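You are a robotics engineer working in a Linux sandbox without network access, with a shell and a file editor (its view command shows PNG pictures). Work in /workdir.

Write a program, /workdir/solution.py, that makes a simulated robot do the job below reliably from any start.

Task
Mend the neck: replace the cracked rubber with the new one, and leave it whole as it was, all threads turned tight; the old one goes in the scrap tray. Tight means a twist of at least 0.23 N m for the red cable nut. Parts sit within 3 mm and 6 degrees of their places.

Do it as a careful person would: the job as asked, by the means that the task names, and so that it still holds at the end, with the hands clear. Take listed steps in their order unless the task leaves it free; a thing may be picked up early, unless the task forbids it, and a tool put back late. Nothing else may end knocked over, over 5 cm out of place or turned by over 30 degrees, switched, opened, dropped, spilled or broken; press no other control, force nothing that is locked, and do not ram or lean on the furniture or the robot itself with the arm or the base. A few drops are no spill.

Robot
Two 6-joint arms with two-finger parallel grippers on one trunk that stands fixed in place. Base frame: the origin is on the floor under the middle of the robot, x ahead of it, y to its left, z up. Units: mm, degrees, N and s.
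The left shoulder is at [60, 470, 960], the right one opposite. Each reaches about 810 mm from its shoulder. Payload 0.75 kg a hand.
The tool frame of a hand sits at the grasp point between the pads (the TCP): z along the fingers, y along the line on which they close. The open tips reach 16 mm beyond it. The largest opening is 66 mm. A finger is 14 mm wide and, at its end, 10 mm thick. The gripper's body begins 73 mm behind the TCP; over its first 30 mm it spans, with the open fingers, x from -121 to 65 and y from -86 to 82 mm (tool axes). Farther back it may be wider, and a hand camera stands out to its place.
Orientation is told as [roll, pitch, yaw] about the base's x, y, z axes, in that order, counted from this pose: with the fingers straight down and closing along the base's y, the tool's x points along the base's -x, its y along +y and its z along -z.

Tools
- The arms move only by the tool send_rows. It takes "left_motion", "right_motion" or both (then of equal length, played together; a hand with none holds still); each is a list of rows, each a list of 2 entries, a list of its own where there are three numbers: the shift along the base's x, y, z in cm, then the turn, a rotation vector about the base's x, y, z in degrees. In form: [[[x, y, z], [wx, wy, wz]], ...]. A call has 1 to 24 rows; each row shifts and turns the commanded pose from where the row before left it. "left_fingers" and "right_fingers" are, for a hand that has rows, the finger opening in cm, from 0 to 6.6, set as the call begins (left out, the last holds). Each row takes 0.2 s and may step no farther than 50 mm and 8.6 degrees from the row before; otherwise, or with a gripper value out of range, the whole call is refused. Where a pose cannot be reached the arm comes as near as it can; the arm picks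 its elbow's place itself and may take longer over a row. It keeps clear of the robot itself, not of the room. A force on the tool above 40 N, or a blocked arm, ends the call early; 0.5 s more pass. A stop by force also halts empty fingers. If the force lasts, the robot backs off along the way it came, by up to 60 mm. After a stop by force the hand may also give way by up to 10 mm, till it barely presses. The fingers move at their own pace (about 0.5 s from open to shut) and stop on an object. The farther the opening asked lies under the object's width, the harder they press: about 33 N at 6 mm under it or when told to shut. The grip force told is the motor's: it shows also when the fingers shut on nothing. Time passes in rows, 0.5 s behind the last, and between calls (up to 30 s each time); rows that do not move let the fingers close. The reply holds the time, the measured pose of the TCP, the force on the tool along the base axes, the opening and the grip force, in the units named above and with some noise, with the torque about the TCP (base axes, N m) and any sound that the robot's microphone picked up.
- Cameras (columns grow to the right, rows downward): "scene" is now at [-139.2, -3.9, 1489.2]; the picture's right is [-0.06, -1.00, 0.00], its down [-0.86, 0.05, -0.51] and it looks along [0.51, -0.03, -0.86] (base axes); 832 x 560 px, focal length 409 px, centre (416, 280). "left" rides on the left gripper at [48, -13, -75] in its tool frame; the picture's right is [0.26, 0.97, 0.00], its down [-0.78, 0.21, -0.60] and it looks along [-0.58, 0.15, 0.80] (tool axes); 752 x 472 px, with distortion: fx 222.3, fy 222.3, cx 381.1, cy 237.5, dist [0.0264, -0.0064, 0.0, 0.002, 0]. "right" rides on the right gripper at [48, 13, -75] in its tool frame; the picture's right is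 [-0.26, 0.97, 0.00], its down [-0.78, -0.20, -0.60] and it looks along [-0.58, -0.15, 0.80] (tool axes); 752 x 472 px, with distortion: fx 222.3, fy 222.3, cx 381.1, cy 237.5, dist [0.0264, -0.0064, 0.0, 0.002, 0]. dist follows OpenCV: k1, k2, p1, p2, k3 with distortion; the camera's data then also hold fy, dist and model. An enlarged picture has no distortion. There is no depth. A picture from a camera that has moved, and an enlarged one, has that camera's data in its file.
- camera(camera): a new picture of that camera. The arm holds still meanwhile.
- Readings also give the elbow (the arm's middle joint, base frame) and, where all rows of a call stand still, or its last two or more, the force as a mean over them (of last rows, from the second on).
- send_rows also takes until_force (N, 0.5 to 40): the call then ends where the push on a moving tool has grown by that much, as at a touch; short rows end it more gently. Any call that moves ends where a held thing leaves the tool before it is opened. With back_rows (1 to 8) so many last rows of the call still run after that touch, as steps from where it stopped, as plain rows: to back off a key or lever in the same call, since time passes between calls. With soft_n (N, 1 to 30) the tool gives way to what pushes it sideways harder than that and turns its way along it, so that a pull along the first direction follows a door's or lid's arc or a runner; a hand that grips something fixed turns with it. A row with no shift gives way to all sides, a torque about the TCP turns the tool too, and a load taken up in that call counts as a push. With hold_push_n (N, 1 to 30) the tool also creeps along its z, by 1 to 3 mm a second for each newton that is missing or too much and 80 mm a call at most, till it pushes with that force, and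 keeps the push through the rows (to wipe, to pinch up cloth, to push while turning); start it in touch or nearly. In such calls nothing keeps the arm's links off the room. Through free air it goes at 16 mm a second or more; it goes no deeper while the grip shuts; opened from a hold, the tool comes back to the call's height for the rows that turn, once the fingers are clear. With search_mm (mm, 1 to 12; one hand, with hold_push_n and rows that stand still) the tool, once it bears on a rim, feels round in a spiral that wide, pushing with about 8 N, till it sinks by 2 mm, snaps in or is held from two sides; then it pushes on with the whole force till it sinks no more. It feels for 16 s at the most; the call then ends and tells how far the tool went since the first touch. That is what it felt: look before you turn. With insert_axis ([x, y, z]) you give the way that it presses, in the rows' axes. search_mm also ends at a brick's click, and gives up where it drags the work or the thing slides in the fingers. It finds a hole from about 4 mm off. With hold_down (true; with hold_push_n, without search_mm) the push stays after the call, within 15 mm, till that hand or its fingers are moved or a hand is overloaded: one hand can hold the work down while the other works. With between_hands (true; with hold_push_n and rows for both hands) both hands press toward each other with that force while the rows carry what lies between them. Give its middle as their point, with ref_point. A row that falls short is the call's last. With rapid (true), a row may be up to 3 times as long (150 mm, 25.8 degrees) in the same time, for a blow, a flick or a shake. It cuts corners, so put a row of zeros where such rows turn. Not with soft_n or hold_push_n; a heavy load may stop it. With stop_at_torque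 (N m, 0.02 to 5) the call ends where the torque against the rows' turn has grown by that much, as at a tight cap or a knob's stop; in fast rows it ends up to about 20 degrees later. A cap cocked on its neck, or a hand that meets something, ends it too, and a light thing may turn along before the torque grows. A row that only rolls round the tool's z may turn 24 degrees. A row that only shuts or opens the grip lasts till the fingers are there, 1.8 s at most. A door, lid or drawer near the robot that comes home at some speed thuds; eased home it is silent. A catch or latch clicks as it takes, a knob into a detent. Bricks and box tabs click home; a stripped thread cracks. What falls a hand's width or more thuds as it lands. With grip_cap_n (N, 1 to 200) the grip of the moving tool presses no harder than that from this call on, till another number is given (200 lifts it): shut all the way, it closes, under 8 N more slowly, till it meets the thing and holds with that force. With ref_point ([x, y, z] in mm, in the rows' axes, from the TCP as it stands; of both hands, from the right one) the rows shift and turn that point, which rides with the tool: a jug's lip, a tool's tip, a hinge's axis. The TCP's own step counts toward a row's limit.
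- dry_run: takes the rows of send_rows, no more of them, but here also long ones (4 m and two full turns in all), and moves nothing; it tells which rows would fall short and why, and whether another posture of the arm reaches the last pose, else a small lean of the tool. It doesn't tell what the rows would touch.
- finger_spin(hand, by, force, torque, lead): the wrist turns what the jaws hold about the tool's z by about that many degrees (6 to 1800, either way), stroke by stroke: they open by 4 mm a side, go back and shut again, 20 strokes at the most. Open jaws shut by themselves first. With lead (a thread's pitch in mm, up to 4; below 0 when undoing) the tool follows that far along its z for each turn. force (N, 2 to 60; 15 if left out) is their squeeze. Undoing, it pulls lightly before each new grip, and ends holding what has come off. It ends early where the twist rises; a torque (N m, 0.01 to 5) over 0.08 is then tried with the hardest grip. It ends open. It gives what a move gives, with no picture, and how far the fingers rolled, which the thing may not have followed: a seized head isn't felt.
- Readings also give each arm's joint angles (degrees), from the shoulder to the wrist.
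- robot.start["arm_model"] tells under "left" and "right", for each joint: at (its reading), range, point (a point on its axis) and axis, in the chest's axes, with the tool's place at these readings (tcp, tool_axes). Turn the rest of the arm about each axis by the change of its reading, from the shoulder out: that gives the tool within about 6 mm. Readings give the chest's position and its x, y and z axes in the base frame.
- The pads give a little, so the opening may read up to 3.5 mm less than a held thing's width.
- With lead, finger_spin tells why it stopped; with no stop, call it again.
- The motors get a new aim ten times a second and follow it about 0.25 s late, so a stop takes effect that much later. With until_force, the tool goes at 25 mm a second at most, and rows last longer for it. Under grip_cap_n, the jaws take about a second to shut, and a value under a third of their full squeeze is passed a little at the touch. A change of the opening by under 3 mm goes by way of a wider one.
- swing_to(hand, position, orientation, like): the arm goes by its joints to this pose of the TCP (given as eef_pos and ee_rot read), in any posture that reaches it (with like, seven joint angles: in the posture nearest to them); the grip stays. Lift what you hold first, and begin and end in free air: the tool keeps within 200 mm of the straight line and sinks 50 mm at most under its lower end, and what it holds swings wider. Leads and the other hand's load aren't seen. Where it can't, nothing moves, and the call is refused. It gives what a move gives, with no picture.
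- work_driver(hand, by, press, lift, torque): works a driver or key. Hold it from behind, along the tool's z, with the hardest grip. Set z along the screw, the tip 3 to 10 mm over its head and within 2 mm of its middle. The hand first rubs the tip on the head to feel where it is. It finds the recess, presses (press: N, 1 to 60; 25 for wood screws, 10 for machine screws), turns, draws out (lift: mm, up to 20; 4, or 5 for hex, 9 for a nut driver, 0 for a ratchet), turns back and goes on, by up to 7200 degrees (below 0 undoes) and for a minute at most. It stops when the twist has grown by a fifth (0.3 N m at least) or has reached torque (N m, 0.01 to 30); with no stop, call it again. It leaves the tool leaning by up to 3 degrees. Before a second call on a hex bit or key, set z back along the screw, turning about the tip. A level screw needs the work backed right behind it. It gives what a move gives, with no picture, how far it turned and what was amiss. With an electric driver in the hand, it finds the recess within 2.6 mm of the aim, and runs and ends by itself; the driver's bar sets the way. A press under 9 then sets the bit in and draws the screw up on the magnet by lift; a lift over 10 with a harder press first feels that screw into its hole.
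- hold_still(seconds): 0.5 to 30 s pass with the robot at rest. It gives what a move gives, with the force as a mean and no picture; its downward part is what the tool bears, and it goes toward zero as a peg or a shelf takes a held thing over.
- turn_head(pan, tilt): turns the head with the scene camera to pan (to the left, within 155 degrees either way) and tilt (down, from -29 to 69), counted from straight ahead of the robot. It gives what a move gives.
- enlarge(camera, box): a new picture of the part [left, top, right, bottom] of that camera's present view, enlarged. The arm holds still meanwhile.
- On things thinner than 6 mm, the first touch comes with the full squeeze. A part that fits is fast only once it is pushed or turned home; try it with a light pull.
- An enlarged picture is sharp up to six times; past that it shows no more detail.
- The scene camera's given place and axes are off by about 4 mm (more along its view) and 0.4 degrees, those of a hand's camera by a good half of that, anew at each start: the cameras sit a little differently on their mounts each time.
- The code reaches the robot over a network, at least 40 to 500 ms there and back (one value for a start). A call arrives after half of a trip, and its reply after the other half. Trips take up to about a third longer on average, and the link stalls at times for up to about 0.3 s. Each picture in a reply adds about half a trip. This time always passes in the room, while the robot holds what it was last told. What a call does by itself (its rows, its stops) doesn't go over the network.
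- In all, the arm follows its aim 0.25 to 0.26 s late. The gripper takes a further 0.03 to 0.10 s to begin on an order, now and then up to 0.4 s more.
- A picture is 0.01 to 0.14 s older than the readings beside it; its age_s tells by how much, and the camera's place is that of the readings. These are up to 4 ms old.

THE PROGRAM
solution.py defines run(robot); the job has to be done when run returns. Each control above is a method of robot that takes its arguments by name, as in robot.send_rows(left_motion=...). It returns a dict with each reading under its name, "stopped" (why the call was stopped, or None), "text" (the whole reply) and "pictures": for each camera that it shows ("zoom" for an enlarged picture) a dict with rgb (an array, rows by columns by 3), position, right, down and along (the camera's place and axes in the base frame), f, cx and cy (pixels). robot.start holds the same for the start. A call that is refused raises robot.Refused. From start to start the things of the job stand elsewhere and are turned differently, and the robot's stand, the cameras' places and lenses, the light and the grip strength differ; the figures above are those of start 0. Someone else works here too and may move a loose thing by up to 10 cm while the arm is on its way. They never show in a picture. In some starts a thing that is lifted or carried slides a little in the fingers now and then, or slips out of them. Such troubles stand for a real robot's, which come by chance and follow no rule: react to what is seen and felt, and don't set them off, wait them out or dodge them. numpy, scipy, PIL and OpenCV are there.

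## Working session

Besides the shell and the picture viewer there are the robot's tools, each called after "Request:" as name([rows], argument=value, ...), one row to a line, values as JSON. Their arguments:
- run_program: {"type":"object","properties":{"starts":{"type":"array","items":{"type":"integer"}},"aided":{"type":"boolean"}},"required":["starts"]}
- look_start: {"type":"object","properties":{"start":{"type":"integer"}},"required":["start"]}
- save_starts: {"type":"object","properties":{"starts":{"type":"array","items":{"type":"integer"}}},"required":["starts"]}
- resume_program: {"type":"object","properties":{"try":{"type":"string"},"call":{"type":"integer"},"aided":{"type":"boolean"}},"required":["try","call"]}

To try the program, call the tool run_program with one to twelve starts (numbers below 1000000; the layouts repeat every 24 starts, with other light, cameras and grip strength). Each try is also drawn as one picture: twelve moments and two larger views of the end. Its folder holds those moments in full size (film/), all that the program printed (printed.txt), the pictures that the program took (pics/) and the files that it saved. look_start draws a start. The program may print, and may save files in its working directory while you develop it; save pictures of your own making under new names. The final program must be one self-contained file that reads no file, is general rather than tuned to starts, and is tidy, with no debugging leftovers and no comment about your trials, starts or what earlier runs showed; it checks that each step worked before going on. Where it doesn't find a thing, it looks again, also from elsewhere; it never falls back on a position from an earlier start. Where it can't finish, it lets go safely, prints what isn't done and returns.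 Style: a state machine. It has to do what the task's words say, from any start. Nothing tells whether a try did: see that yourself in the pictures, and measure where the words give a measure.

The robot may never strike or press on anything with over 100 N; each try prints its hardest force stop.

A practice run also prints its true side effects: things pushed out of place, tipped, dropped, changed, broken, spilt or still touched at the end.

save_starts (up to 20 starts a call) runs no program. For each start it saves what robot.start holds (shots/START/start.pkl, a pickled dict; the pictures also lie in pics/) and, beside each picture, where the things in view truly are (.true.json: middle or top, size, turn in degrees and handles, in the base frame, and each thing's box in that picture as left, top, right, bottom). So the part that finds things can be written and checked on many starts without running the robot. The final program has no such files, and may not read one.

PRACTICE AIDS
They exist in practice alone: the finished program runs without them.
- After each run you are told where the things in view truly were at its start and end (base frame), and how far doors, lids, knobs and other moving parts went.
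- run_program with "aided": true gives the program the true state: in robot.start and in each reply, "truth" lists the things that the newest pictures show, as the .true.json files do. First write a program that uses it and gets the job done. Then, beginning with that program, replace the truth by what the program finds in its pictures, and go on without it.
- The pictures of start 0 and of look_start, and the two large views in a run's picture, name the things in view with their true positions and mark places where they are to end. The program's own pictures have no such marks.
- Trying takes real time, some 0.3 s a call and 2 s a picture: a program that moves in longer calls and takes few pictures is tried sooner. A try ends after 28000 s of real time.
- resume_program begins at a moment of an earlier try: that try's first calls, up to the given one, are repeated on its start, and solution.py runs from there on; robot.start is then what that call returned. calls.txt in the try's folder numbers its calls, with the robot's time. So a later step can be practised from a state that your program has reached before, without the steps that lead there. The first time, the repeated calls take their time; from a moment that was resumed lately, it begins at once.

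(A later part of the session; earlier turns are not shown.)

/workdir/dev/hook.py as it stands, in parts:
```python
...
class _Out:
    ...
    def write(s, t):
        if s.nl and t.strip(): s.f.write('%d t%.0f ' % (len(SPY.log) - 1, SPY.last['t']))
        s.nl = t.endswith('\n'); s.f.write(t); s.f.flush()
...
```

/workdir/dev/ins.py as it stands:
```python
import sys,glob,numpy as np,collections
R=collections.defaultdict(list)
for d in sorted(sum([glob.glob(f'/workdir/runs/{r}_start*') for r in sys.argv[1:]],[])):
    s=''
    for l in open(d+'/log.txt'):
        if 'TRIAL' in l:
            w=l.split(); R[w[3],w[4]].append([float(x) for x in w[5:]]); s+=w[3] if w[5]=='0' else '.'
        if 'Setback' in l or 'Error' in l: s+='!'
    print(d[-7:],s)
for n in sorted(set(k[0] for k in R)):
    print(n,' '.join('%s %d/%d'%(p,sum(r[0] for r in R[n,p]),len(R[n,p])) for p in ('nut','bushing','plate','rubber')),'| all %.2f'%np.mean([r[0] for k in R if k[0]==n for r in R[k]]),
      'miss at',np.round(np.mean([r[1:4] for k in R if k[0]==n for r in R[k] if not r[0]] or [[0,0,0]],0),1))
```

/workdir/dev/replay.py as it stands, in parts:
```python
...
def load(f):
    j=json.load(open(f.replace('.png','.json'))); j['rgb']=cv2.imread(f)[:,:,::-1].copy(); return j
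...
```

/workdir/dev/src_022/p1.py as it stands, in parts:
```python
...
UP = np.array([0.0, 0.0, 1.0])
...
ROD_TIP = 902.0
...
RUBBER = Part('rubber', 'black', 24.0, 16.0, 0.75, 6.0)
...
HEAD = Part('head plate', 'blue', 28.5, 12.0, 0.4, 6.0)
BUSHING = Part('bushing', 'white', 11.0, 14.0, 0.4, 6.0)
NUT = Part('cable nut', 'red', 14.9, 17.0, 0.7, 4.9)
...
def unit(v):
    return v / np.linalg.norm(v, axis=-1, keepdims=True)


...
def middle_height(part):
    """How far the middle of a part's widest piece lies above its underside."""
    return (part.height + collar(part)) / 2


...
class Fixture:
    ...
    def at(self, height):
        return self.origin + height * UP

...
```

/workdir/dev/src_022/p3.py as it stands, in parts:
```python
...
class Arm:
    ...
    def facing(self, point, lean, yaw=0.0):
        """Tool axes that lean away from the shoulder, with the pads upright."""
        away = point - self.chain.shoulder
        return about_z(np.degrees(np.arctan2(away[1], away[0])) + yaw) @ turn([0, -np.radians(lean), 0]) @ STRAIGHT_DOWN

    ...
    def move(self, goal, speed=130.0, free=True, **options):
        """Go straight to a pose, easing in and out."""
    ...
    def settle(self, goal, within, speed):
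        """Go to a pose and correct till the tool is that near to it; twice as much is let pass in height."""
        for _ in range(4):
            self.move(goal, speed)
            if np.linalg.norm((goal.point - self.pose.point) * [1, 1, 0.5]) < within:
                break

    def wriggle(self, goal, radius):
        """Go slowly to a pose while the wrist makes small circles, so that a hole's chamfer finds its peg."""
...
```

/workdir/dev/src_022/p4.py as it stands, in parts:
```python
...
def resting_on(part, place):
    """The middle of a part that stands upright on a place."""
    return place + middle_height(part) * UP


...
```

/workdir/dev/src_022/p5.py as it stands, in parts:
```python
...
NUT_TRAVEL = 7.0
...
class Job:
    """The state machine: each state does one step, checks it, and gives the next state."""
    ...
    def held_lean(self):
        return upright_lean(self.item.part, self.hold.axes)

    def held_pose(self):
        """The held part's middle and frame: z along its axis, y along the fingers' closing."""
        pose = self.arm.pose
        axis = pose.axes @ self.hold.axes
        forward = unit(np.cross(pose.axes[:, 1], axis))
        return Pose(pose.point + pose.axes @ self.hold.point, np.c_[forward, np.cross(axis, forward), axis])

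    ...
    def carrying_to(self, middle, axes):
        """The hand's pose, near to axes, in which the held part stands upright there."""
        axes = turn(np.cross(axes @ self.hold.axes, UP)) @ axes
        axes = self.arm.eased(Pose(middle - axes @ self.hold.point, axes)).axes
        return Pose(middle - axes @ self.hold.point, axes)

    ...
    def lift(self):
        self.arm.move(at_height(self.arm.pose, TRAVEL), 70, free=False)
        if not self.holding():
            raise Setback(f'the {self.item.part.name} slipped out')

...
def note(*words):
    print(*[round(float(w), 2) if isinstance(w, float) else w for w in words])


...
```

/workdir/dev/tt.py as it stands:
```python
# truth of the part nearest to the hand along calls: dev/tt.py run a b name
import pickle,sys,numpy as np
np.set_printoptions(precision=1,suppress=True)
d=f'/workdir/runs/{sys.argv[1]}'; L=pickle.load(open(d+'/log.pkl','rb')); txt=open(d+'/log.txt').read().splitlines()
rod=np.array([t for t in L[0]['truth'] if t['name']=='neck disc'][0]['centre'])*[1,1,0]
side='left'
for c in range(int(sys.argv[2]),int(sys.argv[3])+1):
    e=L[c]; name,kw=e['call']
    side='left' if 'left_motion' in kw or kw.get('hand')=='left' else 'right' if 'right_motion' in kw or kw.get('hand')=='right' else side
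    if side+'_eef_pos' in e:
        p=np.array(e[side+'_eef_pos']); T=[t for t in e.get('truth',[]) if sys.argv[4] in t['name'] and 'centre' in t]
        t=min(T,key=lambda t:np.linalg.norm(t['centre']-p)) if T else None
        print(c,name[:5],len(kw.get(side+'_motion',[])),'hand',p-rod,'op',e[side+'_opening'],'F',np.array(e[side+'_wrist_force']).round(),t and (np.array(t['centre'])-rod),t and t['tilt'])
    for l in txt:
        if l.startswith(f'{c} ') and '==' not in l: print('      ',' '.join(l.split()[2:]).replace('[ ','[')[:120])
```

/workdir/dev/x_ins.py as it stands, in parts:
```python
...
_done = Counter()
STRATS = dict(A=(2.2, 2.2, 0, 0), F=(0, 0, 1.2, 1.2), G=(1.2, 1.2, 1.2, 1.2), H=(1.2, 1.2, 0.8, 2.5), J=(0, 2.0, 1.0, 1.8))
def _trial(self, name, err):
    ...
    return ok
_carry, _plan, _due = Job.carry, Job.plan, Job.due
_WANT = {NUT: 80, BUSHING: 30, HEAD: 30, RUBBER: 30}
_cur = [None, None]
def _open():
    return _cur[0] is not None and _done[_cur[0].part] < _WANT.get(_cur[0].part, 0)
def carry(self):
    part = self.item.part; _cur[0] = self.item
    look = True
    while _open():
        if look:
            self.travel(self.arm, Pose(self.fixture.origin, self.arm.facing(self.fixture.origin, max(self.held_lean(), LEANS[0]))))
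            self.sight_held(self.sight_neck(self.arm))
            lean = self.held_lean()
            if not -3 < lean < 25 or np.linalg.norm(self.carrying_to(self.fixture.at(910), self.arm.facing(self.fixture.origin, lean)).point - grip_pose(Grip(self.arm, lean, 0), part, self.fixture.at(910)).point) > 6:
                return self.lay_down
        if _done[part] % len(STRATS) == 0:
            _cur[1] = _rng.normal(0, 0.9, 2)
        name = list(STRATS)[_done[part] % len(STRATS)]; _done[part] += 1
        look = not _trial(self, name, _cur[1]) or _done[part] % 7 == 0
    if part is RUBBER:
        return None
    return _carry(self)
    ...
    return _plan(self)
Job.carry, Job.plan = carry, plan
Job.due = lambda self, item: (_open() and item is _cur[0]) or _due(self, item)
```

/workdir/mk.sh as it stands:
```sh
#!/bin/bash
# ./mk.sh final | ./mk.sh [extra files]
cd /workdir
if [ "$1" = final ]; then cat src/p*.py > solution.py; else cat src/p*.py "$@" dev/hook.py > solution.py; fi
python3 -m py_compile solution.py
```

```bash
cd /workdir && python3 dev/ins.py 024; for s in 25 27 34 43; do echo $s; grep -h "TRIAL . [a-z]* 0 " runs/024_start$s/log.txt | cut -d' ' -f4,5,7- | tr '\n' '|'; echo;  grep -h Setback runs/024_start$s/log.txt | cut -c1-100; done
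```

```text
start25 .F.H.A...J.F.H..F.H.A..H..F..J.F.H!..F.H..F..J..G..A.G.J!..!..JA...J..G...F..J...H..........................................................!!
start27 ........HJA..H..F.H.A.G.J.F..J.F.H!!!!!!!!
start34 ..G..A..!..!..H!..F..J...H.A....A..H...G...F..J..G.........G..A...J..G....G!.!...!
start43 .!..H.A..HJ..G!..A!...J....J.F......H.!.F!..J!.F..J..G..A.G!
A nut 37/50 bushing 6/6 plate 6/6 rubber 0/0 | all 0.79 miss at [-1.   4.4 -0.4]
F nut 34/50 bushing 6/6 plate 6/6 rubber 0/0 | all 0.74 miss at [ 1.7 -1.1  0. ]
G nut 36/49 bushing 6/6 plate 5/5 rubber 0/0 | all 0.78 miss at [ 2.3 -0.7  0.6]
H nut 30/47 bushing 6/6 plate 5/5 rubber 0/0 | all 0.71 miss at [ 1.3 -0.2 -0.1]
J nut 29/47 bushing 6/6 plate 5/5 rubber 0/0 | all 0.69 miss at [ 1.6 -0.  -0.1]
25
F nut 2.78 -1.26 -0.36 -0.95 1.6|H nut 1.43 -1.69 -0.27 -0.95 1.6|A nut -2.44 6.35 -0.07 2.3 -0.12|J nut 2.87 4.26 -0.52 2.3 -0.12|F nut 1.48 -2.05 -0.28 -0.91 1.22|H nut 3.03 -1.53 -0.14 -0.91 1.22|F nut 2.51 -1.56 -0.18 -0.59 1.35|H nut 3.47 -1.33 0.23 -0.59 1.35|A nut -2.45 4.02 0.82 -0.26 0.5|H nut 1.99 -1.73 -0.21 -0.26 0.5|F nut 1.83 -1.79 -0.13 -0.16 -0.97|J nut 1.11 -1.85 -0.29 -0.16 -0.97|F nut 1.06 -1.02 -0.34 0.76 0.34|H nut 3.44 -0.85 -0.14 0.76 0.34|F nut 3.16 -0.78 -0.37 0.52 1.14|H nut 1.01 -0.95 -0.23 0.52 1.14|F nut -0.85 -1.79 -0.49 -1.16 1.62|J nut 1.29 -2.03 -0.24 -1.16 1.62|G nut 3.39 -1.22 0.11 0.02 1.25|A nut 2.17 0.94 -0.44 0.82 -0.73|G nut 2.01 0.51 -0.15 0.82 -0.73|J nut 1.24 2.19 -0.33 0.82 -0.73|J nut 2.02 -1.51 -0.08 -0.07 0.25|A nut -1.06 5.44 -1.76 1.44 -1.56|J nut 2.07 0.43 -0.54 1.44 -1.56|G nut 2.41 -1.64 0.02 -0.32 -0.78|F nut 2.48 -1.79 -0.36 -1.09 0.36|J nut 2.51 -0.67 -0.47 -1.09 0.36|H nut 1.94 -2.02 -0.12 -0.28 0.19|
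388 t885 Setback in carry: stopped in row 6 (left hand): the held thing left the tool; the commanded
647 t1447 Setback in carry: stopped in row 6 (left hand): the held thing left the tool; the commande
684 t1510 Setback in carry: stopped in row 5 (left hand): the held thing left the tool; the commande
27
H nut -3.59 6.71 -1.02 2.3 -0.12|J nut 0.08 3.11 -1.3 2.3 -0.12|A nut -0.96 2.96 1.65 -0.91 1.22|H nut 1.23 -1.97 -0.82 -0.91 1.22|F nut 2.84 -1.15 -1.01 -0.59 1.35|H nut 2.09 -1.37 -1.08 -0.59 1.35|A nut 2.78 -1.3 -1.03 -0.26 0.5|G nut 1.77 -1.52 -1.17 -0.26 0.5|J nut 2.68 -2.01 -1.11 -0.26 0.5|F nut 3.33 -1.03 -1.12 -0.16 -0.97|J nut 2.26 -1.52 -0.67 -0.16 -0.97|F nut -3.46 3.83 0.9 0.76 0.34|H nut 2.69 -1.52 -1.25 0.76 0.34|
417 t914 Setback in lay_down: stopped in row 1 (left hand): the held thing left the tool; the comman
438 t966 Setback in carry: the neck does not look as it should
442 t975 Setback in carry: the neck does not look as it should
446 t985 Setback in carry: the neck does not look as it should
450 t994 Setback in carry: the neck does not look as it should
454 t1005 Setback in carry: the neck does not look as it should
464 t1022 Setback in lay_down: the cable nut met something
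467 t1030 Setback in carry: stopped in row 19 (left hand): the held thing left the tool; the command
34
G nut 3.33 -1.44 1.41 -0.95 1.6|A nut -1.57 8.18 0.29 2.3 -0.12|H nut -0.03 -2.56 1.89 -0.91 1.22|F nut 0.74 -2.5 1.81 -0.59 1.35|J nut 1.15 -1.24 1.64 -0.59 1.35|H nut 2.33 -2.46 1.38 -0.26 0.5|A nut -1.61 4.49 -1.43 -0.16 -0.97|A nut -1.28 5.52 -0.38 0.76 0.34|H nut -3.07 5.57 1.17 0.76 0.34|G nut 2.78 -0.79 1.39 0.52 1.14|F nut 3.4 -1.9 1.17 -1.16 1.62|J nut 1.03 -2.04 1.39 -1.16 1.62|G nut -1.13 3.93 0.85 0.02 1.25|G nut 3.44 -2.2 1.26 -0.07 0.25|A nut -2.94 7.38 -1.08 1.44 -1.56|J nut -1.58 5.3 -1.73 1.44 -1.56|G nut 2.81 -1.6 1.36 -0.32 -0.78|G nut 2.82 -2.44 1.57 -1.09 0.36|
158 t327 Setback in carry: stopped in row 20 (left hand): the held thing left the tool; the commande
188 t383 Setback in carry: stopped in row 6 (left hand): the held thing left the tool; the commanded
223 t449 Setback in carry: stopped in row 5 (left hand): the held thing left the tool; the commanded
650 t1480 Setback in carry: stopped in row 5 (left hand): the held thing left the tool; the commande
678 t1526 Setback in carry: stopped in row 6 (left hand): the held thing left the tool; the commande
726 t1608 Setback in carry: stopped in row 6 (left hand): the held thing left the tool; the commande
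43
H nut 3.22 -1.7 0.76 -0.95 1.6|A nut -1.7 6.33 -1.24 2.3 -0.12|H nut -1.38 6.9 -1.38 2.3 -0.12|J nut 2.68 2.6 0.23 2.3 -0.12|G nut 0.86 -1.64 0.25 -0.91 1.22|A nut 0.48 0.44 0.35 -0.59 1.35|J nut 3.39 -1.61 0.76 -0.59 1.35|J nut 2.29 -1.68 0.36 -0.26 0.5|F nut 2.68 -1.77 0.28 -0.16 -0.97|H nut 1.52 -1.48 0.36 0.76 0.34|F nut 0.68 0.55 0.47 0.52 1.14|J nut 0.77 -0.64 0.96 0.52 1.14|F nut 2.31 -1.85 0.15 -1.16 1.62|J nut 0.35 -1.75 0.31 -1.16 1.62|G nut 1.6 -0.54 0.39 0.02 1.25|A nut -2.19 6.76 -0.41 0.82 -0.73|G nut 3.39 0.9 0.17 0.82 -0.73|
81 t166 Setback in carry: stopped in row 6 (left hand): the held thing left the tool; the commanded 
200 t459 Setback in carry: stopped in row 6 (left hand): the held thing left the tool; the commanded
262 t594 Setback in carry: stopped in row 6 (left hand): the held thing left the tool; the commanded
449 t1045 Setback in carry: stopped in row 4 (left hand): the held thing left the tool; the commande
495 t1145 Setback in carry: stopped in row 6 (left hand): the held thing left the tool; the commande
563 t1278 Setback in fetch: the cable nut is not where it was seen
695 t1653 Setback in carry: stopped in row 6 (left hand): the held thing left the tool; the commande
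```

```bash
cd /workdir && python3 dev/tt.py 024_start27 405 470 nut | grep -v shift | cut -c1-130
```

```text
405 send_ 4 hand [  1.6   2.5 941.8] op 28.5 F [ 4. -4.  1.] [  0.   1. 930.] 2
       neck 0.95
       held cable nut [1.1 0. -1.9] [2.4 -1.5 56.9] 2.44
407 send_ 5 hand [  3.5   2.9 924.2] op 28.5 F [ 1. -1. -0.] [  2.   1. 912.] 1
408 send_ 23 hand [  1.8   1.4 916.6] op 28.5 F [-2.  2.  3.] [  0.   0. 904.] 0
       TRIAL G nut 1 5.18 -0.0 -1.23 0.76 0.34
409 send_ 6 hand [  0.9   2.  946.8] op 28.5 F [ 1. -1. -1.] [  1.  -1. 932.] 1
410 send_ 6 hand [  3.5   1.6 926.5] op 28.5 F [ 2. -0.  0.] [  3.  -2. 912.] 1
411 send_ 23 hand [  0.7   2.4 919.1] op 28.5 F [-6.  6.  6.] [  0.   0. 904.] 0
       TRIAL H nut 0 2.69 -1.52 -1.25 0.76 0.34
412 send_ 6 hand [  0.2   2.9 946.6] op 28.5 F [ 3. -5.  1.] [  1.  -2. 929.] 1
413 send_ 4 hand [  1.2   4.2 947. ] op 28.5 F [ 2. -2.  0.] [  3.   0. 929.] 1
       neck 0.93
       held cable nut [4.5 0. -6.6] [-0.9 0. 57. ] 2.45
415 send_ 9 hand [-89.5 120.7 948. ] op 28.5 F [-2.  1. -1.] [-88. 117. 930.] 1
       held cable nut [-0.1 -0.1 0.1] [-0.2 -0.5 57. ] 2.44
       lay cable nut [383.3 194.7 751.8] left 14.62 0.0 1.0 1.0
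417 send_ 14 hand [-89.  121.2 948. ] op 0.1 F [-0.  0. -0.] [-42. 114. 748.] 180
       Setback in lay_down: stopped in row 1 (left hand): the held thing left the tool; the commanded pose is now the measured 
418 send_ 1 hand [-89.4 120.2 948. ] op 43.5 F [ 1. -0.  0.] [-42. 114. 748.] 180
419 swing 0 hand [-89.4 120.3 948. ] op 43.5 F [ 2. -0. -2.] [-42. 114. 748.] 180
420 send_ 10 hand [  1.8   3.3 940.6] op 43.5 F [ 4. -3.  1.] [-42. 114. 748.] 180
421 send_ 1 hand [  1.8   3.3 940.6] op 65.6 F [-1.  1. -0.] [-42. 114. 748.] 180
       neck 0.75
       top cable nut [0.3 -0. 3.7] 0.05 0.0
423 send_ 17 hand [-228.8  323.7 1085.4] op 65.6 F [-2.  0. -0.] [-42. 114. 748.] 180
       tray [509.7 -71.1 0. ] 90 1.0
       spot cable nut [425.3 187.2 740. ] 0.98
       fit [428.6 188.4 748.2] 1.0
       loose [430.7 189.1 745.4] [-0.7 0.4 -57. ] [2.49, 3.82]
       fetch cable nut [430.7 189.1 745.4] [-0. -0. -57.] left (-28, 75) 383.0
426 swing 0 hand [-228.6  323.7 1085. ] op 65.6 F [-0.  0. -0.] [-42. 114. 748.] 180
427 send_ 19 hand [-36.1 121.8 941.6] op 65.6 F [ 0. -0. -0.] [-42. 114. 748.] 180
428 send_ 1 hand [-35.6 121.7 941.4] op 43.7 F [ 2. -1.  0.] [-42. 114. 748.] 180
429 send_ 10 hand [-35.  119.6 809.3] op 43.7 F [-1.  0. -0.] [-42. 114. 748.] 180
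       fit [432.1 189. 744.6] 0.93
       loose [432.2 188.7 745.6] [0.5 -1.2 -57. ] [3.42, 3.65]
431 send_ 6 hand [-33.6 120.1 779.8] op 43.7 F [-0. -0. -1.] [-42. 114. 748.] 180
432 send_ 7 hand [-32.3 119.9 759.8] op 43.8 F [ 1. -1.  2.] [-42. 114. 748.] 180
433 send_ 1 hand [-32.5 120.2 759.8] op 28.4 F [-0.  0.  1.] [-42. 114. 749.] 180
       pick cable nut [3.4 0. 14.3] 152.11 28.4
434 send_ 21 hand [-33.  121.8 942.6] op 28.4 F [ 1. -0. -1.] [-42. 114. 931.] 179
435 send_ 24 hand [-15.2  66.2 940.5] op 28.4 F [ 7. -2. -1.] [-28.  58. 932.] 141
436 send_ 24 hand [ -2.2  30.  945.8] op 28.4 F [-3.  2.  2.] [ -2.  13. 941.] 44
437 send_ 22 hand [ -1.7  29.8 946.3] op 28.4 F [-2.  1.  2.] [ -1.  13. 941.] 43
       neck 0.0
       neck 0.0
       Setback in carry: the neck does not look as it should
439 send_ 9 hand [ -9.5  46.1 944. ] op 28.4 F [-0.  1. -1.] [-11.  35. 930.] 83
440 send_ 24 hand [ -8.3  29.9 940.6] op 28.4 F [-3.  2.  2.] [ -8.  13. 935.] 47
441 send_ 6 hand [ -4.7  28.2 941.9] op 28.4 F [-1.  0.  1.] [ -5.  11. 937.] 43
       neck 0.0
       neck 0.0
       Setback in carry: the neck does not look as it should
443 send_ 9 hand [-11.6  40.3 944.8] op 28.4 F [-1.  1. -1.] [-13.  29. 931.] 84
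444 send_ 24 hand [-12.7  26.5 939.7] op 28.4 F [-2.  1.  2.] [-13.  10. 935.] 47
445 send_ 6 hand [ -8.4  26.6 938.9] op 28.4 F [-1.  0. -1.] [ -9.  10. 935.] 44
       neck 0.0
       neck 0.0
       Setback in carry: the neck does not look as it should
447 send_ 10 hand [-13.3  33.7 945.9] op 28.4 F [-1.  1. -1.] [-15.  22. 933.] 85
448 send_ 24 hand [-17.4  23.3 939.5] op 28.4 F [-3.  2.  2.] [-18.   6. 935.] 47
449 send_ 6 hand [-15.7  22.7 940.5] op 28.4 F [-2.  2.  2.] [-16.   6. 936.] 45
       neck 0.07
       neck 0.06
       Setback in carry: the neck does not look as it should
451 send_ 10 hand [-22.5  22.  946. ] op 28.4 F [ 1. -0. -2.] [-25.  11. 933.] 87
452 send_ 24 hand [-24.1  14.  940.8] op 28.4 F [ 0. -0.  1.] [-25.  -3. 935.] 51
453 send_ 7 hand [-18.6  21.  935.6] op 28.4 F [-2.  1. -0.] [-19.   4. 931.] 47
       neck 0.0
       neck 0.21
       Setback in carry: the neck does not look as it should
455 send_ 10 hand [-22.4  10.4 950.5] op 28.4 F [ 0. -1. -1.] [-25.  -1. 937.] 91
456 send_ 24 hand [-23.6  -6.4 966.2] op 28.4 F [-2.  2.  0.] [-28. -12. 951.] 123
457 send_ 9 hand [-23.7   5.3 954.1] op 28.4 F [-2.  1. -1.] [-28.  -2. 939.] 113
       neck 0.92
       held cable nut [-1.5 0.3 -4. ] [7.1 1.3 56.5] 2.31
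459 send_ 24 hand [-27.    2.4 964.4] op 28.4 F [-4.  3.  0.] [-32.  -3. 949.] 125
460 send_ 1 hand [-28.7   1.  962.1] op 28.4 F [1. 0. 1.] [-33.  -4. 946.] 125
       lay cable nut [383.3 194.7 751.8] left 159.24 -79.9 0.0 0.0
462 send_ 21 hand [-28.9   0.9 961.8] op 28.4 F [ 0. -1.  2.] [-33.  -4. 946.] 125
463 send_ 24 hand [-28.5   2.1 959.1] op 28.4 F [ 1.  0. -1.] [-33.  -3. 944.] 126
464 send_ 23 hand [-63.9  53.7 852.6] op 28.4 F [-3.  0. -1.] [-70.  48. 837.] 114
       Setback in lay_down: the cable nut met something
465 send_ 14 hand [-61.7 -12.5 955. ] op 28.4 F [ 1. -1.  0.] [-67. -16. 939.] 128
466 send_ 24 hand [-61.6 -11.2 952.3] op 28.4 F [ 2. -2.  0.] [-67. -15. 936.] 129
467 send_ 19 hand [-62.3  32.4 918.7] op 0.0 F [ 1. -1.  0.] [401. 122.  20.] 66
       Setback in carry: stopped in row 19 (left hand): the held thing left the tool; the commanded pose is now the measured on
468 send_ 1 hand [-63.1  32.1 919.1] op 65.7 F [ 2. -1.  0.] [430. 336.  15.] 90
469 swing 0 hand [-68.2  -8.1 925.3] op 65.7 F [-3.  2.  1.] [420. 368.  15.] 90
470 send_ 6 hand [-69.3  -7.5 953. ] op 65.7 F [-0.  1. -1.] [419. 371.  15.] 90
```

```bash
cd /workdir && python3 - <<'E'
s=open('dev/x_ins.py').read()
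a=s.index('STRATS ='); b=s.index("_carry, _plan")
s=s[:a]+'''STRATS = dict(K=(0, 1.2), L=(1.2, 1.2), M=(0, 0.7))
def _trial(self, name, err):
    arm, part, rod = self.arm, self.item.part, self.fixture
    place = rod.place(self.item.level) + (NUT_TRAVEL * UP if part is NUT else 0)
    lean = self.held_lean()
    inward = unit((arm.chain.shoulder - rod.origin) * [1, 1, 0]); side = np.cross(inward, UP)
    axes, over_tip = arm.facing(rod.origin, lean), resting_on(part, rod.at(ROD_TIP + 3))
    radius, bias = STRATS[name]
    err = err[0] * inward + err[1] * side
    arm.settle(self.carrying_to(over_tip + err + bias * inward, axes), 1.5, 60)
    entered = rod.at(max(over_tip[2] - 16, place[2] - 4)) + err
    for n, aim in enumerate((entered + bias * inward, entered - 3 * UP, entered - 3 * UP)):
        if radius:
            arm.wriggle(self.carrying_to(aim, axes), radius)
        else:
            arm.move(self.carrying_to(aim, axes), 8, free=False)
        depth = ROD_TIP - self.held_pose().point[2] + middle_height(part)
        ok = depth > (3.5 if part is NUT else 6)
        if ok:
            break
    off = self.held_pose().point - rod.origin
    note('TRIAL', name, part.name.split()[-1], int(ok), depth, -off @ inward, off @ side, -err @ inward, err @ side, n)
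    self.lift()
    return ok
'''+s[b:]
s=s.replace("{NUT: 80, BUSHING: 30, HEAD: 30, RUBBER: 30}","{NUT: 54, BUSHING: 18, HEAD: 24, RUBBER: 30}")
s=s.replace("    look = True\n    while _open():","    look = True\n    if not -3 < self.held_lean() < 25:\n        return self.lay_down\n    while _open():")
s=s.replace("Job.carry, Job.plan = carry, plan","Job.carry, Job.plan = carry, plan\nMOST_OF_A_KIND = 20")
open('dev/x_ins.py','w').write(s)
E
./mk.sh dev/x_ins.py
```

```text
(no output)
```

Request:
run_program(starts=[25,27,34,35], aided=true)

```text
start 25: the program ran to its end; ended at 2127 s after 963 calls; force stops 0; side effects: neck rubber4 is still touched; picture: runs/025_start25/film.png
truly, at the start (base frame, mm): rubber middle [435.0, 73.0, 780.0], turned -90.0 degrees; neck disc middle [435.0, 73.0, 792.0], turned -90.0 degrees; rubber middle [435.0, 73.0, 805.0], turned -90.0 degrees; neck disc middle [435.0, 73.0, 817.0], turned -90.0 degrees; rubber middle [307.0, 40.0, 748.0], turned 131.0 degrees; neck disc middle [435.0, 73.0, 842.0], turned -90.0 degrees; rubber middle [435.0, 73.0, 855.0], turned -90.0 degrees; blue head plate middle [435.0, 73.0, 869.0], turned -90.0 degrees; cable bushing middle [435.0, 73.0, 882.0], turned -90.0 degrees; red cable nut middle [435.0, 73.0, 897.0], turned -90.0 degrees; cracked rubber middle [435.0, 73.0, 830.0], turned -90.0 degrees; neck scrap top [475.0, -72.0, 744.0], turned -90.0 degrees; scrap tray middle [475.0, -72.0, 752.0], turned -90.0 degrees; brown mailer right inner wall middle [329.0, 390.0, 741.0], turned to -0.0 degrees (shut 90.0, open 0.0); load cell middle [469.0, 373.0, 758.0], turned -90.0 degrees; brown mailer right wall top middle [329.0, 417.0, 741.0], turned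 to -0.0 degrees (shut 90.0, open 0.0)
truly, at the end (base frame, mm): rubber middle [435.0, 73.0, 780.0], turned -90.0 degrees; neck disc middle [435.0, 73.0, 792.0], turned -90.0 degrees; rubber middle [435.0, 73.0, 805.0], turned -90.0 degrees; neck disc middle [435.0, 73.0, 817.0], turned -90.0 degrees; rubber middle [307.0, 40.0, 748.0], turned 131.0 degrees; neck disc middle [435.0, 73.0, 842.0], turned -90.0 degrees; rubber middle [435.0, 74.0, 934.0], turned -90.0 degrees; blue head plate middle [385.0, 211.0, 746.0], turned -81.0 degrees; cable bushing middle [455.0, 221.0, 747.0], turned -75.0 degrees; red cable nut middle [503.0, 203.0, 748.0], turned 0.0 degrees; cracked rubber middle [435.0, 73.0, 830.0], turned -90.0 degrees; neck scrap top [475.0, -72.0, 744.0], turned -90.0 degrees; scrap tray middle [475.0, -72.0, 752.0], turned -90.0 degrees; leaflet middle [729.0, 84.0, 873.0], turned -98.0 degrees; load cell middle [469.0, 373.0, 758.0], turned -90.0 degrees; brown mailer right inner wall middle [329.0, 390.0, 741.0], turned to -0.0 degrees (shut 90.0, open 0.0)
truly, parts that move: brown mailer right inner wall turns from 90 (shut) to 0 (open) degrees: -0 at the start, -0 to -0 on the way, -0 at the end; brown mailer right wall top turns from 90 (shut) to 0 (open) degrees: -0 at the start, -0 to -0 on the way, -0 at the end; brown mailer right front ear turns from 90 (shut) to 0 (open) degrees: -0 at the start, -0 to -0 on the way, -0 at the end; brown mailer right outer wall turns from 90 (shut) to 0 (open) degrees: -0 at the start, -0 to -0 on the way, -0 at the end; brown mailer right lid wing turns from 90 (shut) to 0 (open) degrees: 0 at the start, 0 to 0 on the way, 0 at the end; brown mailer right back ear turns from 90 (shut) to 0 (open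) degrees: 0 at the start, 0 to 0 on the way, 0 at the end
958 t2116 TRIAL L rubber 1 10.79 -0.45 -0.5 -1.06 -0.59 0
962 t2125 TRIAL M rubber 1 13.02 -0.3 -0.38 -1.06 -0.59 0

start 27: the program ran to its end; ended at 1958 s after 874 calls; force stops 0; side effects: neck rubber4 is still touched; picture: runs/025_start27/film.png
truly, at the start (base frame, mm): rubber middle [485.0, 73.0, 780.0], turned -90.0 degrees; neck disc middle [485.0, 73.0, 792.0], turned -90.0 degrees; rubber middle [485.0, 73.0, 805.0], turned -90.0 degrees; neck disc middle [485.0, 73.0, 817.0], turned -90.0 degrees; rubber middle [368.0, 256.0, 748.0], turned 126.0 degrees; neck disc middle [485.0, 73.0, 842.0], turned -90.0 degrees; rubber middle [485.0, 73.0, 855.0], turned -90.0 degrees; blue head plate middle [485.0, 73.0, 869.0], turned -90.0 degrees; cable bushing middle [485.0, 73.0, 882.0], turned -90.0 degrees; red cable nut middle [485.0, 73.0, 897.0], turned -90.0 degrees; cracked rubber middle [485.0, 73.0, 830.0], turned -90.0 degrees; neck scrap top [525.0, -72.0, 744.0], turned -90.0 degrees; brown mailer right inner wall middle [379.0, 390.0, 741.0], turned to -0.0 degrees (shut 90.0, open 0.0); load cell middle [519.0, 373.0, 758.0], turned -90.0 degrees; brown mailer right wall top middle [379.0, 417.0, 741.0], turned to -0.0 degrees (shut 90.0, open 0.0); brown mailer right outer wall middle [379.0, 445.0, 741.0], turned to -0.0 degrees (shut 90.0, open 0.0)
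truly, at the end (base frame, mm): rubber middle [485.0, 73.0, 780.0], turned -90.0 degrees; neck disc middle [485.0, 73.0, 792.0], turned -90.0 degrees; rubber middle [485.0, 73.0, 805.0], turned -90.0 degrees; neck disc middle [485.0, 73.0, 817.0], turned -90.0 degrees; rubber middle [368.0, 256.0, 748.0], turned 126.0 degrees; neck disc middle [485.0, 73.0, 842.0], turned -90.0 degrees; rubber middle [485.0, 74.0, 933.0], turned -93.0 degrees; blue head plate middle [335.0, 93.0, 746.0], turned -104.0 degrees; cable bushing middle [355.0, 153.0, 747.0], turned -94.0 degrees; red cable nut middle [397.0, 191.0, 748.0], turned 84.0 degrees; cracked rubber middle [485.0, 73.0, 830.0], turned -90.0 degrees; neck scrap top [525.0, -72.0, 744.0], turned -90.0 degrees; scrap tray middle [525.0, -72.0, 752.0], turned -90.0 degrees; leaflet middle [766.0, 91.0, 873.0], turned -85.0 degrees; load cell middle [519.0, 373.0, 758.0], turned -90.0 degrees; brown mailer right inner wall middle [379.0, 390.0, 741.0], turned to -0.0 degrees (shut 90.0, open 0.0)
truly, parts that move: brown mailer right inner wall turns from 90 (shut) to 0 (open) degrees: -0 at the start, -0 to -0 on the way, -0 at the end; brown mailer right wall top turns from 90 (shut) to 0 (open) degrees: -0 at the start, -0 to -0 on the way, -0 at the end; brown mailer right outer wall turns from 90 (shut) to 0 (open) degrees: -0 at the start, -0 to -0 on the way, -0 at the end; brown mailer right front ear turns from 90 (shut) to 0 (open) degrees: -0 at the start, -0 to -0 on the way, -0 at the end
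870 t1948 TRIAL L rubber 1 11.03 -0.92 -0.59 -1.06 -0.59 0
873 t1956 TRIAL M rubber 1 10.28 -0.78 -0.48 -1.06 -0.59 0

start 34: the program ran to its end; ended at 2245 s after 994 calls; force stops 0; side effects: neck rubber4 is still touched; picture: runs/025_start34/film.png
truly, at the start (base frame, mm): rubber middle [435.0, 123.0, 780.0], turned -90.0 degrees; neck disc middle [435.0, 123.0, 792.0], turned -90.0 degrees; rubber middle [435.0, 123.0, 805.0], turned -90.0 degrees; neck disc middle [435.0, 123.0, 817.0], turned -90.0 degrees; rubber middle [308.0, 92.0, 748.0], turned -55.0 degrees; neck disc middle [435.0, 123.0, 842.0], turned -90.0 degrees; rubber middle [435.0, 123.0, 855.0], turned -90.0 degrees; blue head plate middle [435.0, 123.0, 869.0], turned -90.0 degrees; cable bushing middle [435.0, 123.0, 882.0], turned -90.0 degrees; red cable nut middle [435.0, 123.0, 897.0], turned -90.0 degrees; cracked rubber middle [435.0, 123.0, 830.0], turned -90.0 degrees; neck scrap top [475.0, -22.0, 744.0], turned -90.0 degrees; load cell middle [469.0, 423.0, 758.0], turned -90.0 degrees; brown mailer right inner wall middle [329.0, 440.0, 741.0], turned to -0.0 degrees (shut 90.0, open 0.0); brown mailer right wall top middle [329.0, 467.0, 741.0], turned to -0.0 degrees (shut 90.0, open 0.0); brown mailer right outer wall middle [329.0, 495.0, 741.0], turned to -0.0 degrees (shut 90.0, open 0.0)
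truly, at the end (base frame, mm): rubber middle [435.0, 123.0, 780.0], turned -90.0 degrees; neck disc middle [435.0, 123.0, 792.0], turned -90.0 degrees; rubber middle [435.0, 123.0, 805.0], turned -90.0 degrees; neck disc middle [435.0, 123.0, 817.0], turned -90.0 degrees; rubber middle [308.0, 92.0, 748.0], turned -55.0 degrees; neck disc middle [435.0, 123.0, 842.0], turned -90.0 degrees; rubber middle [434.0, 124.0, 933.0], turned -91.0 degrees; blue head plate middle [315.0, 207.0, 746.0], turned -151.0 degrees; cable bushing middle [524.0, 241.0, 747.0], turned -74.0 degrees; red cable nut middle [321.0, 26.0, 748.0], turned 111.0 degrees; cracked rubber middle [435.0, 123.0, 830.0], turned -90.0 degrees; neck scrap top [475.0, -22.0, 744.0], turned -90.0 degrees; scrap tray middle [475.0, -22.0, 752.0], turned -90.0 degrees; leaflet middle [679.0, 126.0, 873.0], turned -90.0 degrees; load cell middle [469.0, 423.0, 758.0], turned -90.0 degrees; brown mailer right inner wall middle [329.0, 440.0, 741.0], turned to -0.0 degrees (shut 90.0, open 0.0)
truly, parts that move: brown mailer right inner wall turns from 90 (shut) to 0 (open) degrees: -0 at the start, -0 to -0 on the way, -0 at the end; brown mailer right wall top turns from 90 (shut) to 0 (open) degrees: -0 at the start, -0 to -0 on the way, -0 at the end; brown mailer right outer wall turns from 90 (shut) to 0 (open) degrees: -0 at the start, -0 to -0 on the way, -0 at the end; brown mailer right front ear turns from 90 (shut) to 0 (open) degrees: -0 at the start, -0 to -0 on the way, -0 at the end; brown mailer right lid wing turns from 90 (shut) to 0 (open) degrees: 0 at the start, 0 to 0 on the way, 0 at the end
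990 t2235 TRIAL L rubber 1 11.06 -0.87 1.12 -1.06 -0.59 0
993 t2243 TRIAL M rubber 1 12.22 -0.66 1.06 -1.06 -0.59 0

start 35: the program ran to its end; ended at 2412 s after 1120 calls; force stops 0; side effects: neck rubber4 is still touched; picture: runs/025_start35/film.png
truly, at the start (base frame, mm): rubber middle [385.0, -27.0, 780.0], turned -90.0 degrees; neck disc middle [385.0, -27.0, 792.0], turned -90.0 degrees; rubber middle [385.0, -27.0, 805.0], turned -90.0 degrees; neck disc middle [385.0, -27.0, 817.0], turned -90.0 degrees; rubber middle [497.0, 41.0, 748.0], turned -30.0 degrees; neck disc middle [385.0, -27.0, 842.0], turned -90.0 degrees; rubber middle [385.0, -27.0, 855.0], turned -90.0 degrees; blue head plate middle [385.0, -27.0, 869.0], turned -90.0 degrees; cable bushing middle [385.0, -27.0, 882.0], turned -90.0 degrees; red cable nut middle [385.0, -27.0, 897.0], turned -90.0 degrees; cracked rubber middle [385.0, -27.0, 830.0], turned -90.0 degrees; neck scrap top [348.0, 118.0, 744.0], turned -70.0 degrees; scrap tray middle [348.0, 118.0, 752.0], turned -70.0 degrees; load cell middle [419.0, 273.0, 758.0], turned -90.0 degrees; brown mailer right inner wall middle [279.0, 290.0, 741.0], turned to -0.0 degrees (shut 90.0, open 0.0); brown mailer right wall top middle [279.0, 317.0, 741.0], turned to -0.0 degrees (shut 90.0, open 0.0)
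truly, at the end (base frame, mm): rubber middle [385.0, -27.0, 780.0], turned -90.0 degrees; neck disc middle [385.0, -27.0, 792.0], turned -90.0 degrees; rubber middle [385.0, -27.0, 805.0], turned -90.0 degrees; neck disc middle [385.0, -27.0, 817.0], turned -90.0 degrees; rubber middle [497.0, 41.0, 748.0], turned -30.0 degrees; neck disc middle [385.0, -27.0, 842.0], turned -90.0 degrees; rubber middle [384.0, -28.0, 933.0], turned -90.0 degrees; blue head plate middle [337.0, -165.0, 746.0], turned -95.0 degrees; cable bushing middle [407.0, -176.0, 747.0], turned -102.0 degrees; red cable nut middle [455.0, -157.0, 748.0], turned 150.0 degrees; cracked rubber middle [385.0, -27.0, 830.0], turned -90.0 degrees; neck scrap top [348.0, 118.0, 744.0], turned -70.0 degrees; scrap tray middle [348.0, 118.0, 752.0], turned -70.0 degrees; leaflet middle [665.0, -9.0, 873.0], turned -89.0 degrees; brown mailer right front ear middle [212.0, 354.0, 741.0], turned to -0.0 degrees (shut 90.0, open 0.0); brown mailer right outer wall middle [279.0, 345.0, 741.0], turned to -0.0 degrees (shut 90.0, open 0.0)
truly, parts that move: brown mailer right inner wall turns from 90 (shut) to 0 (open) degrees: -0 at the start, -0 to -0 on the way, -0 at the end; brown mailer right wall top turns from 90 (shut) to 0 (open) degrees: -0 at the start, -0 to -0 on the way, -0 at the end; brown mailer right front ear turns from 90 (shut) to 0 (open) degrees: -0 at the start, -0 to -0 on the way, -0 at the end; brown mailer right outer wall turns from 90 (shut) to 0 (open) degrees: -0 at the start, -0 to -0 on the way, -0 at the end; brown mailer front wall turns from 90 (shut) to 0 (open) degrees: 0 at the start, 0 to 0 on the way, 0 at the end
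1116 t2402 TRIAL L rubber 1 10.74 -0.45 -0.38 -1.06 -0.59 0
1119 t2410 TRIAL M rubber 1 10.4 -0.62 -0.22 -1.06 -0.59 0
```

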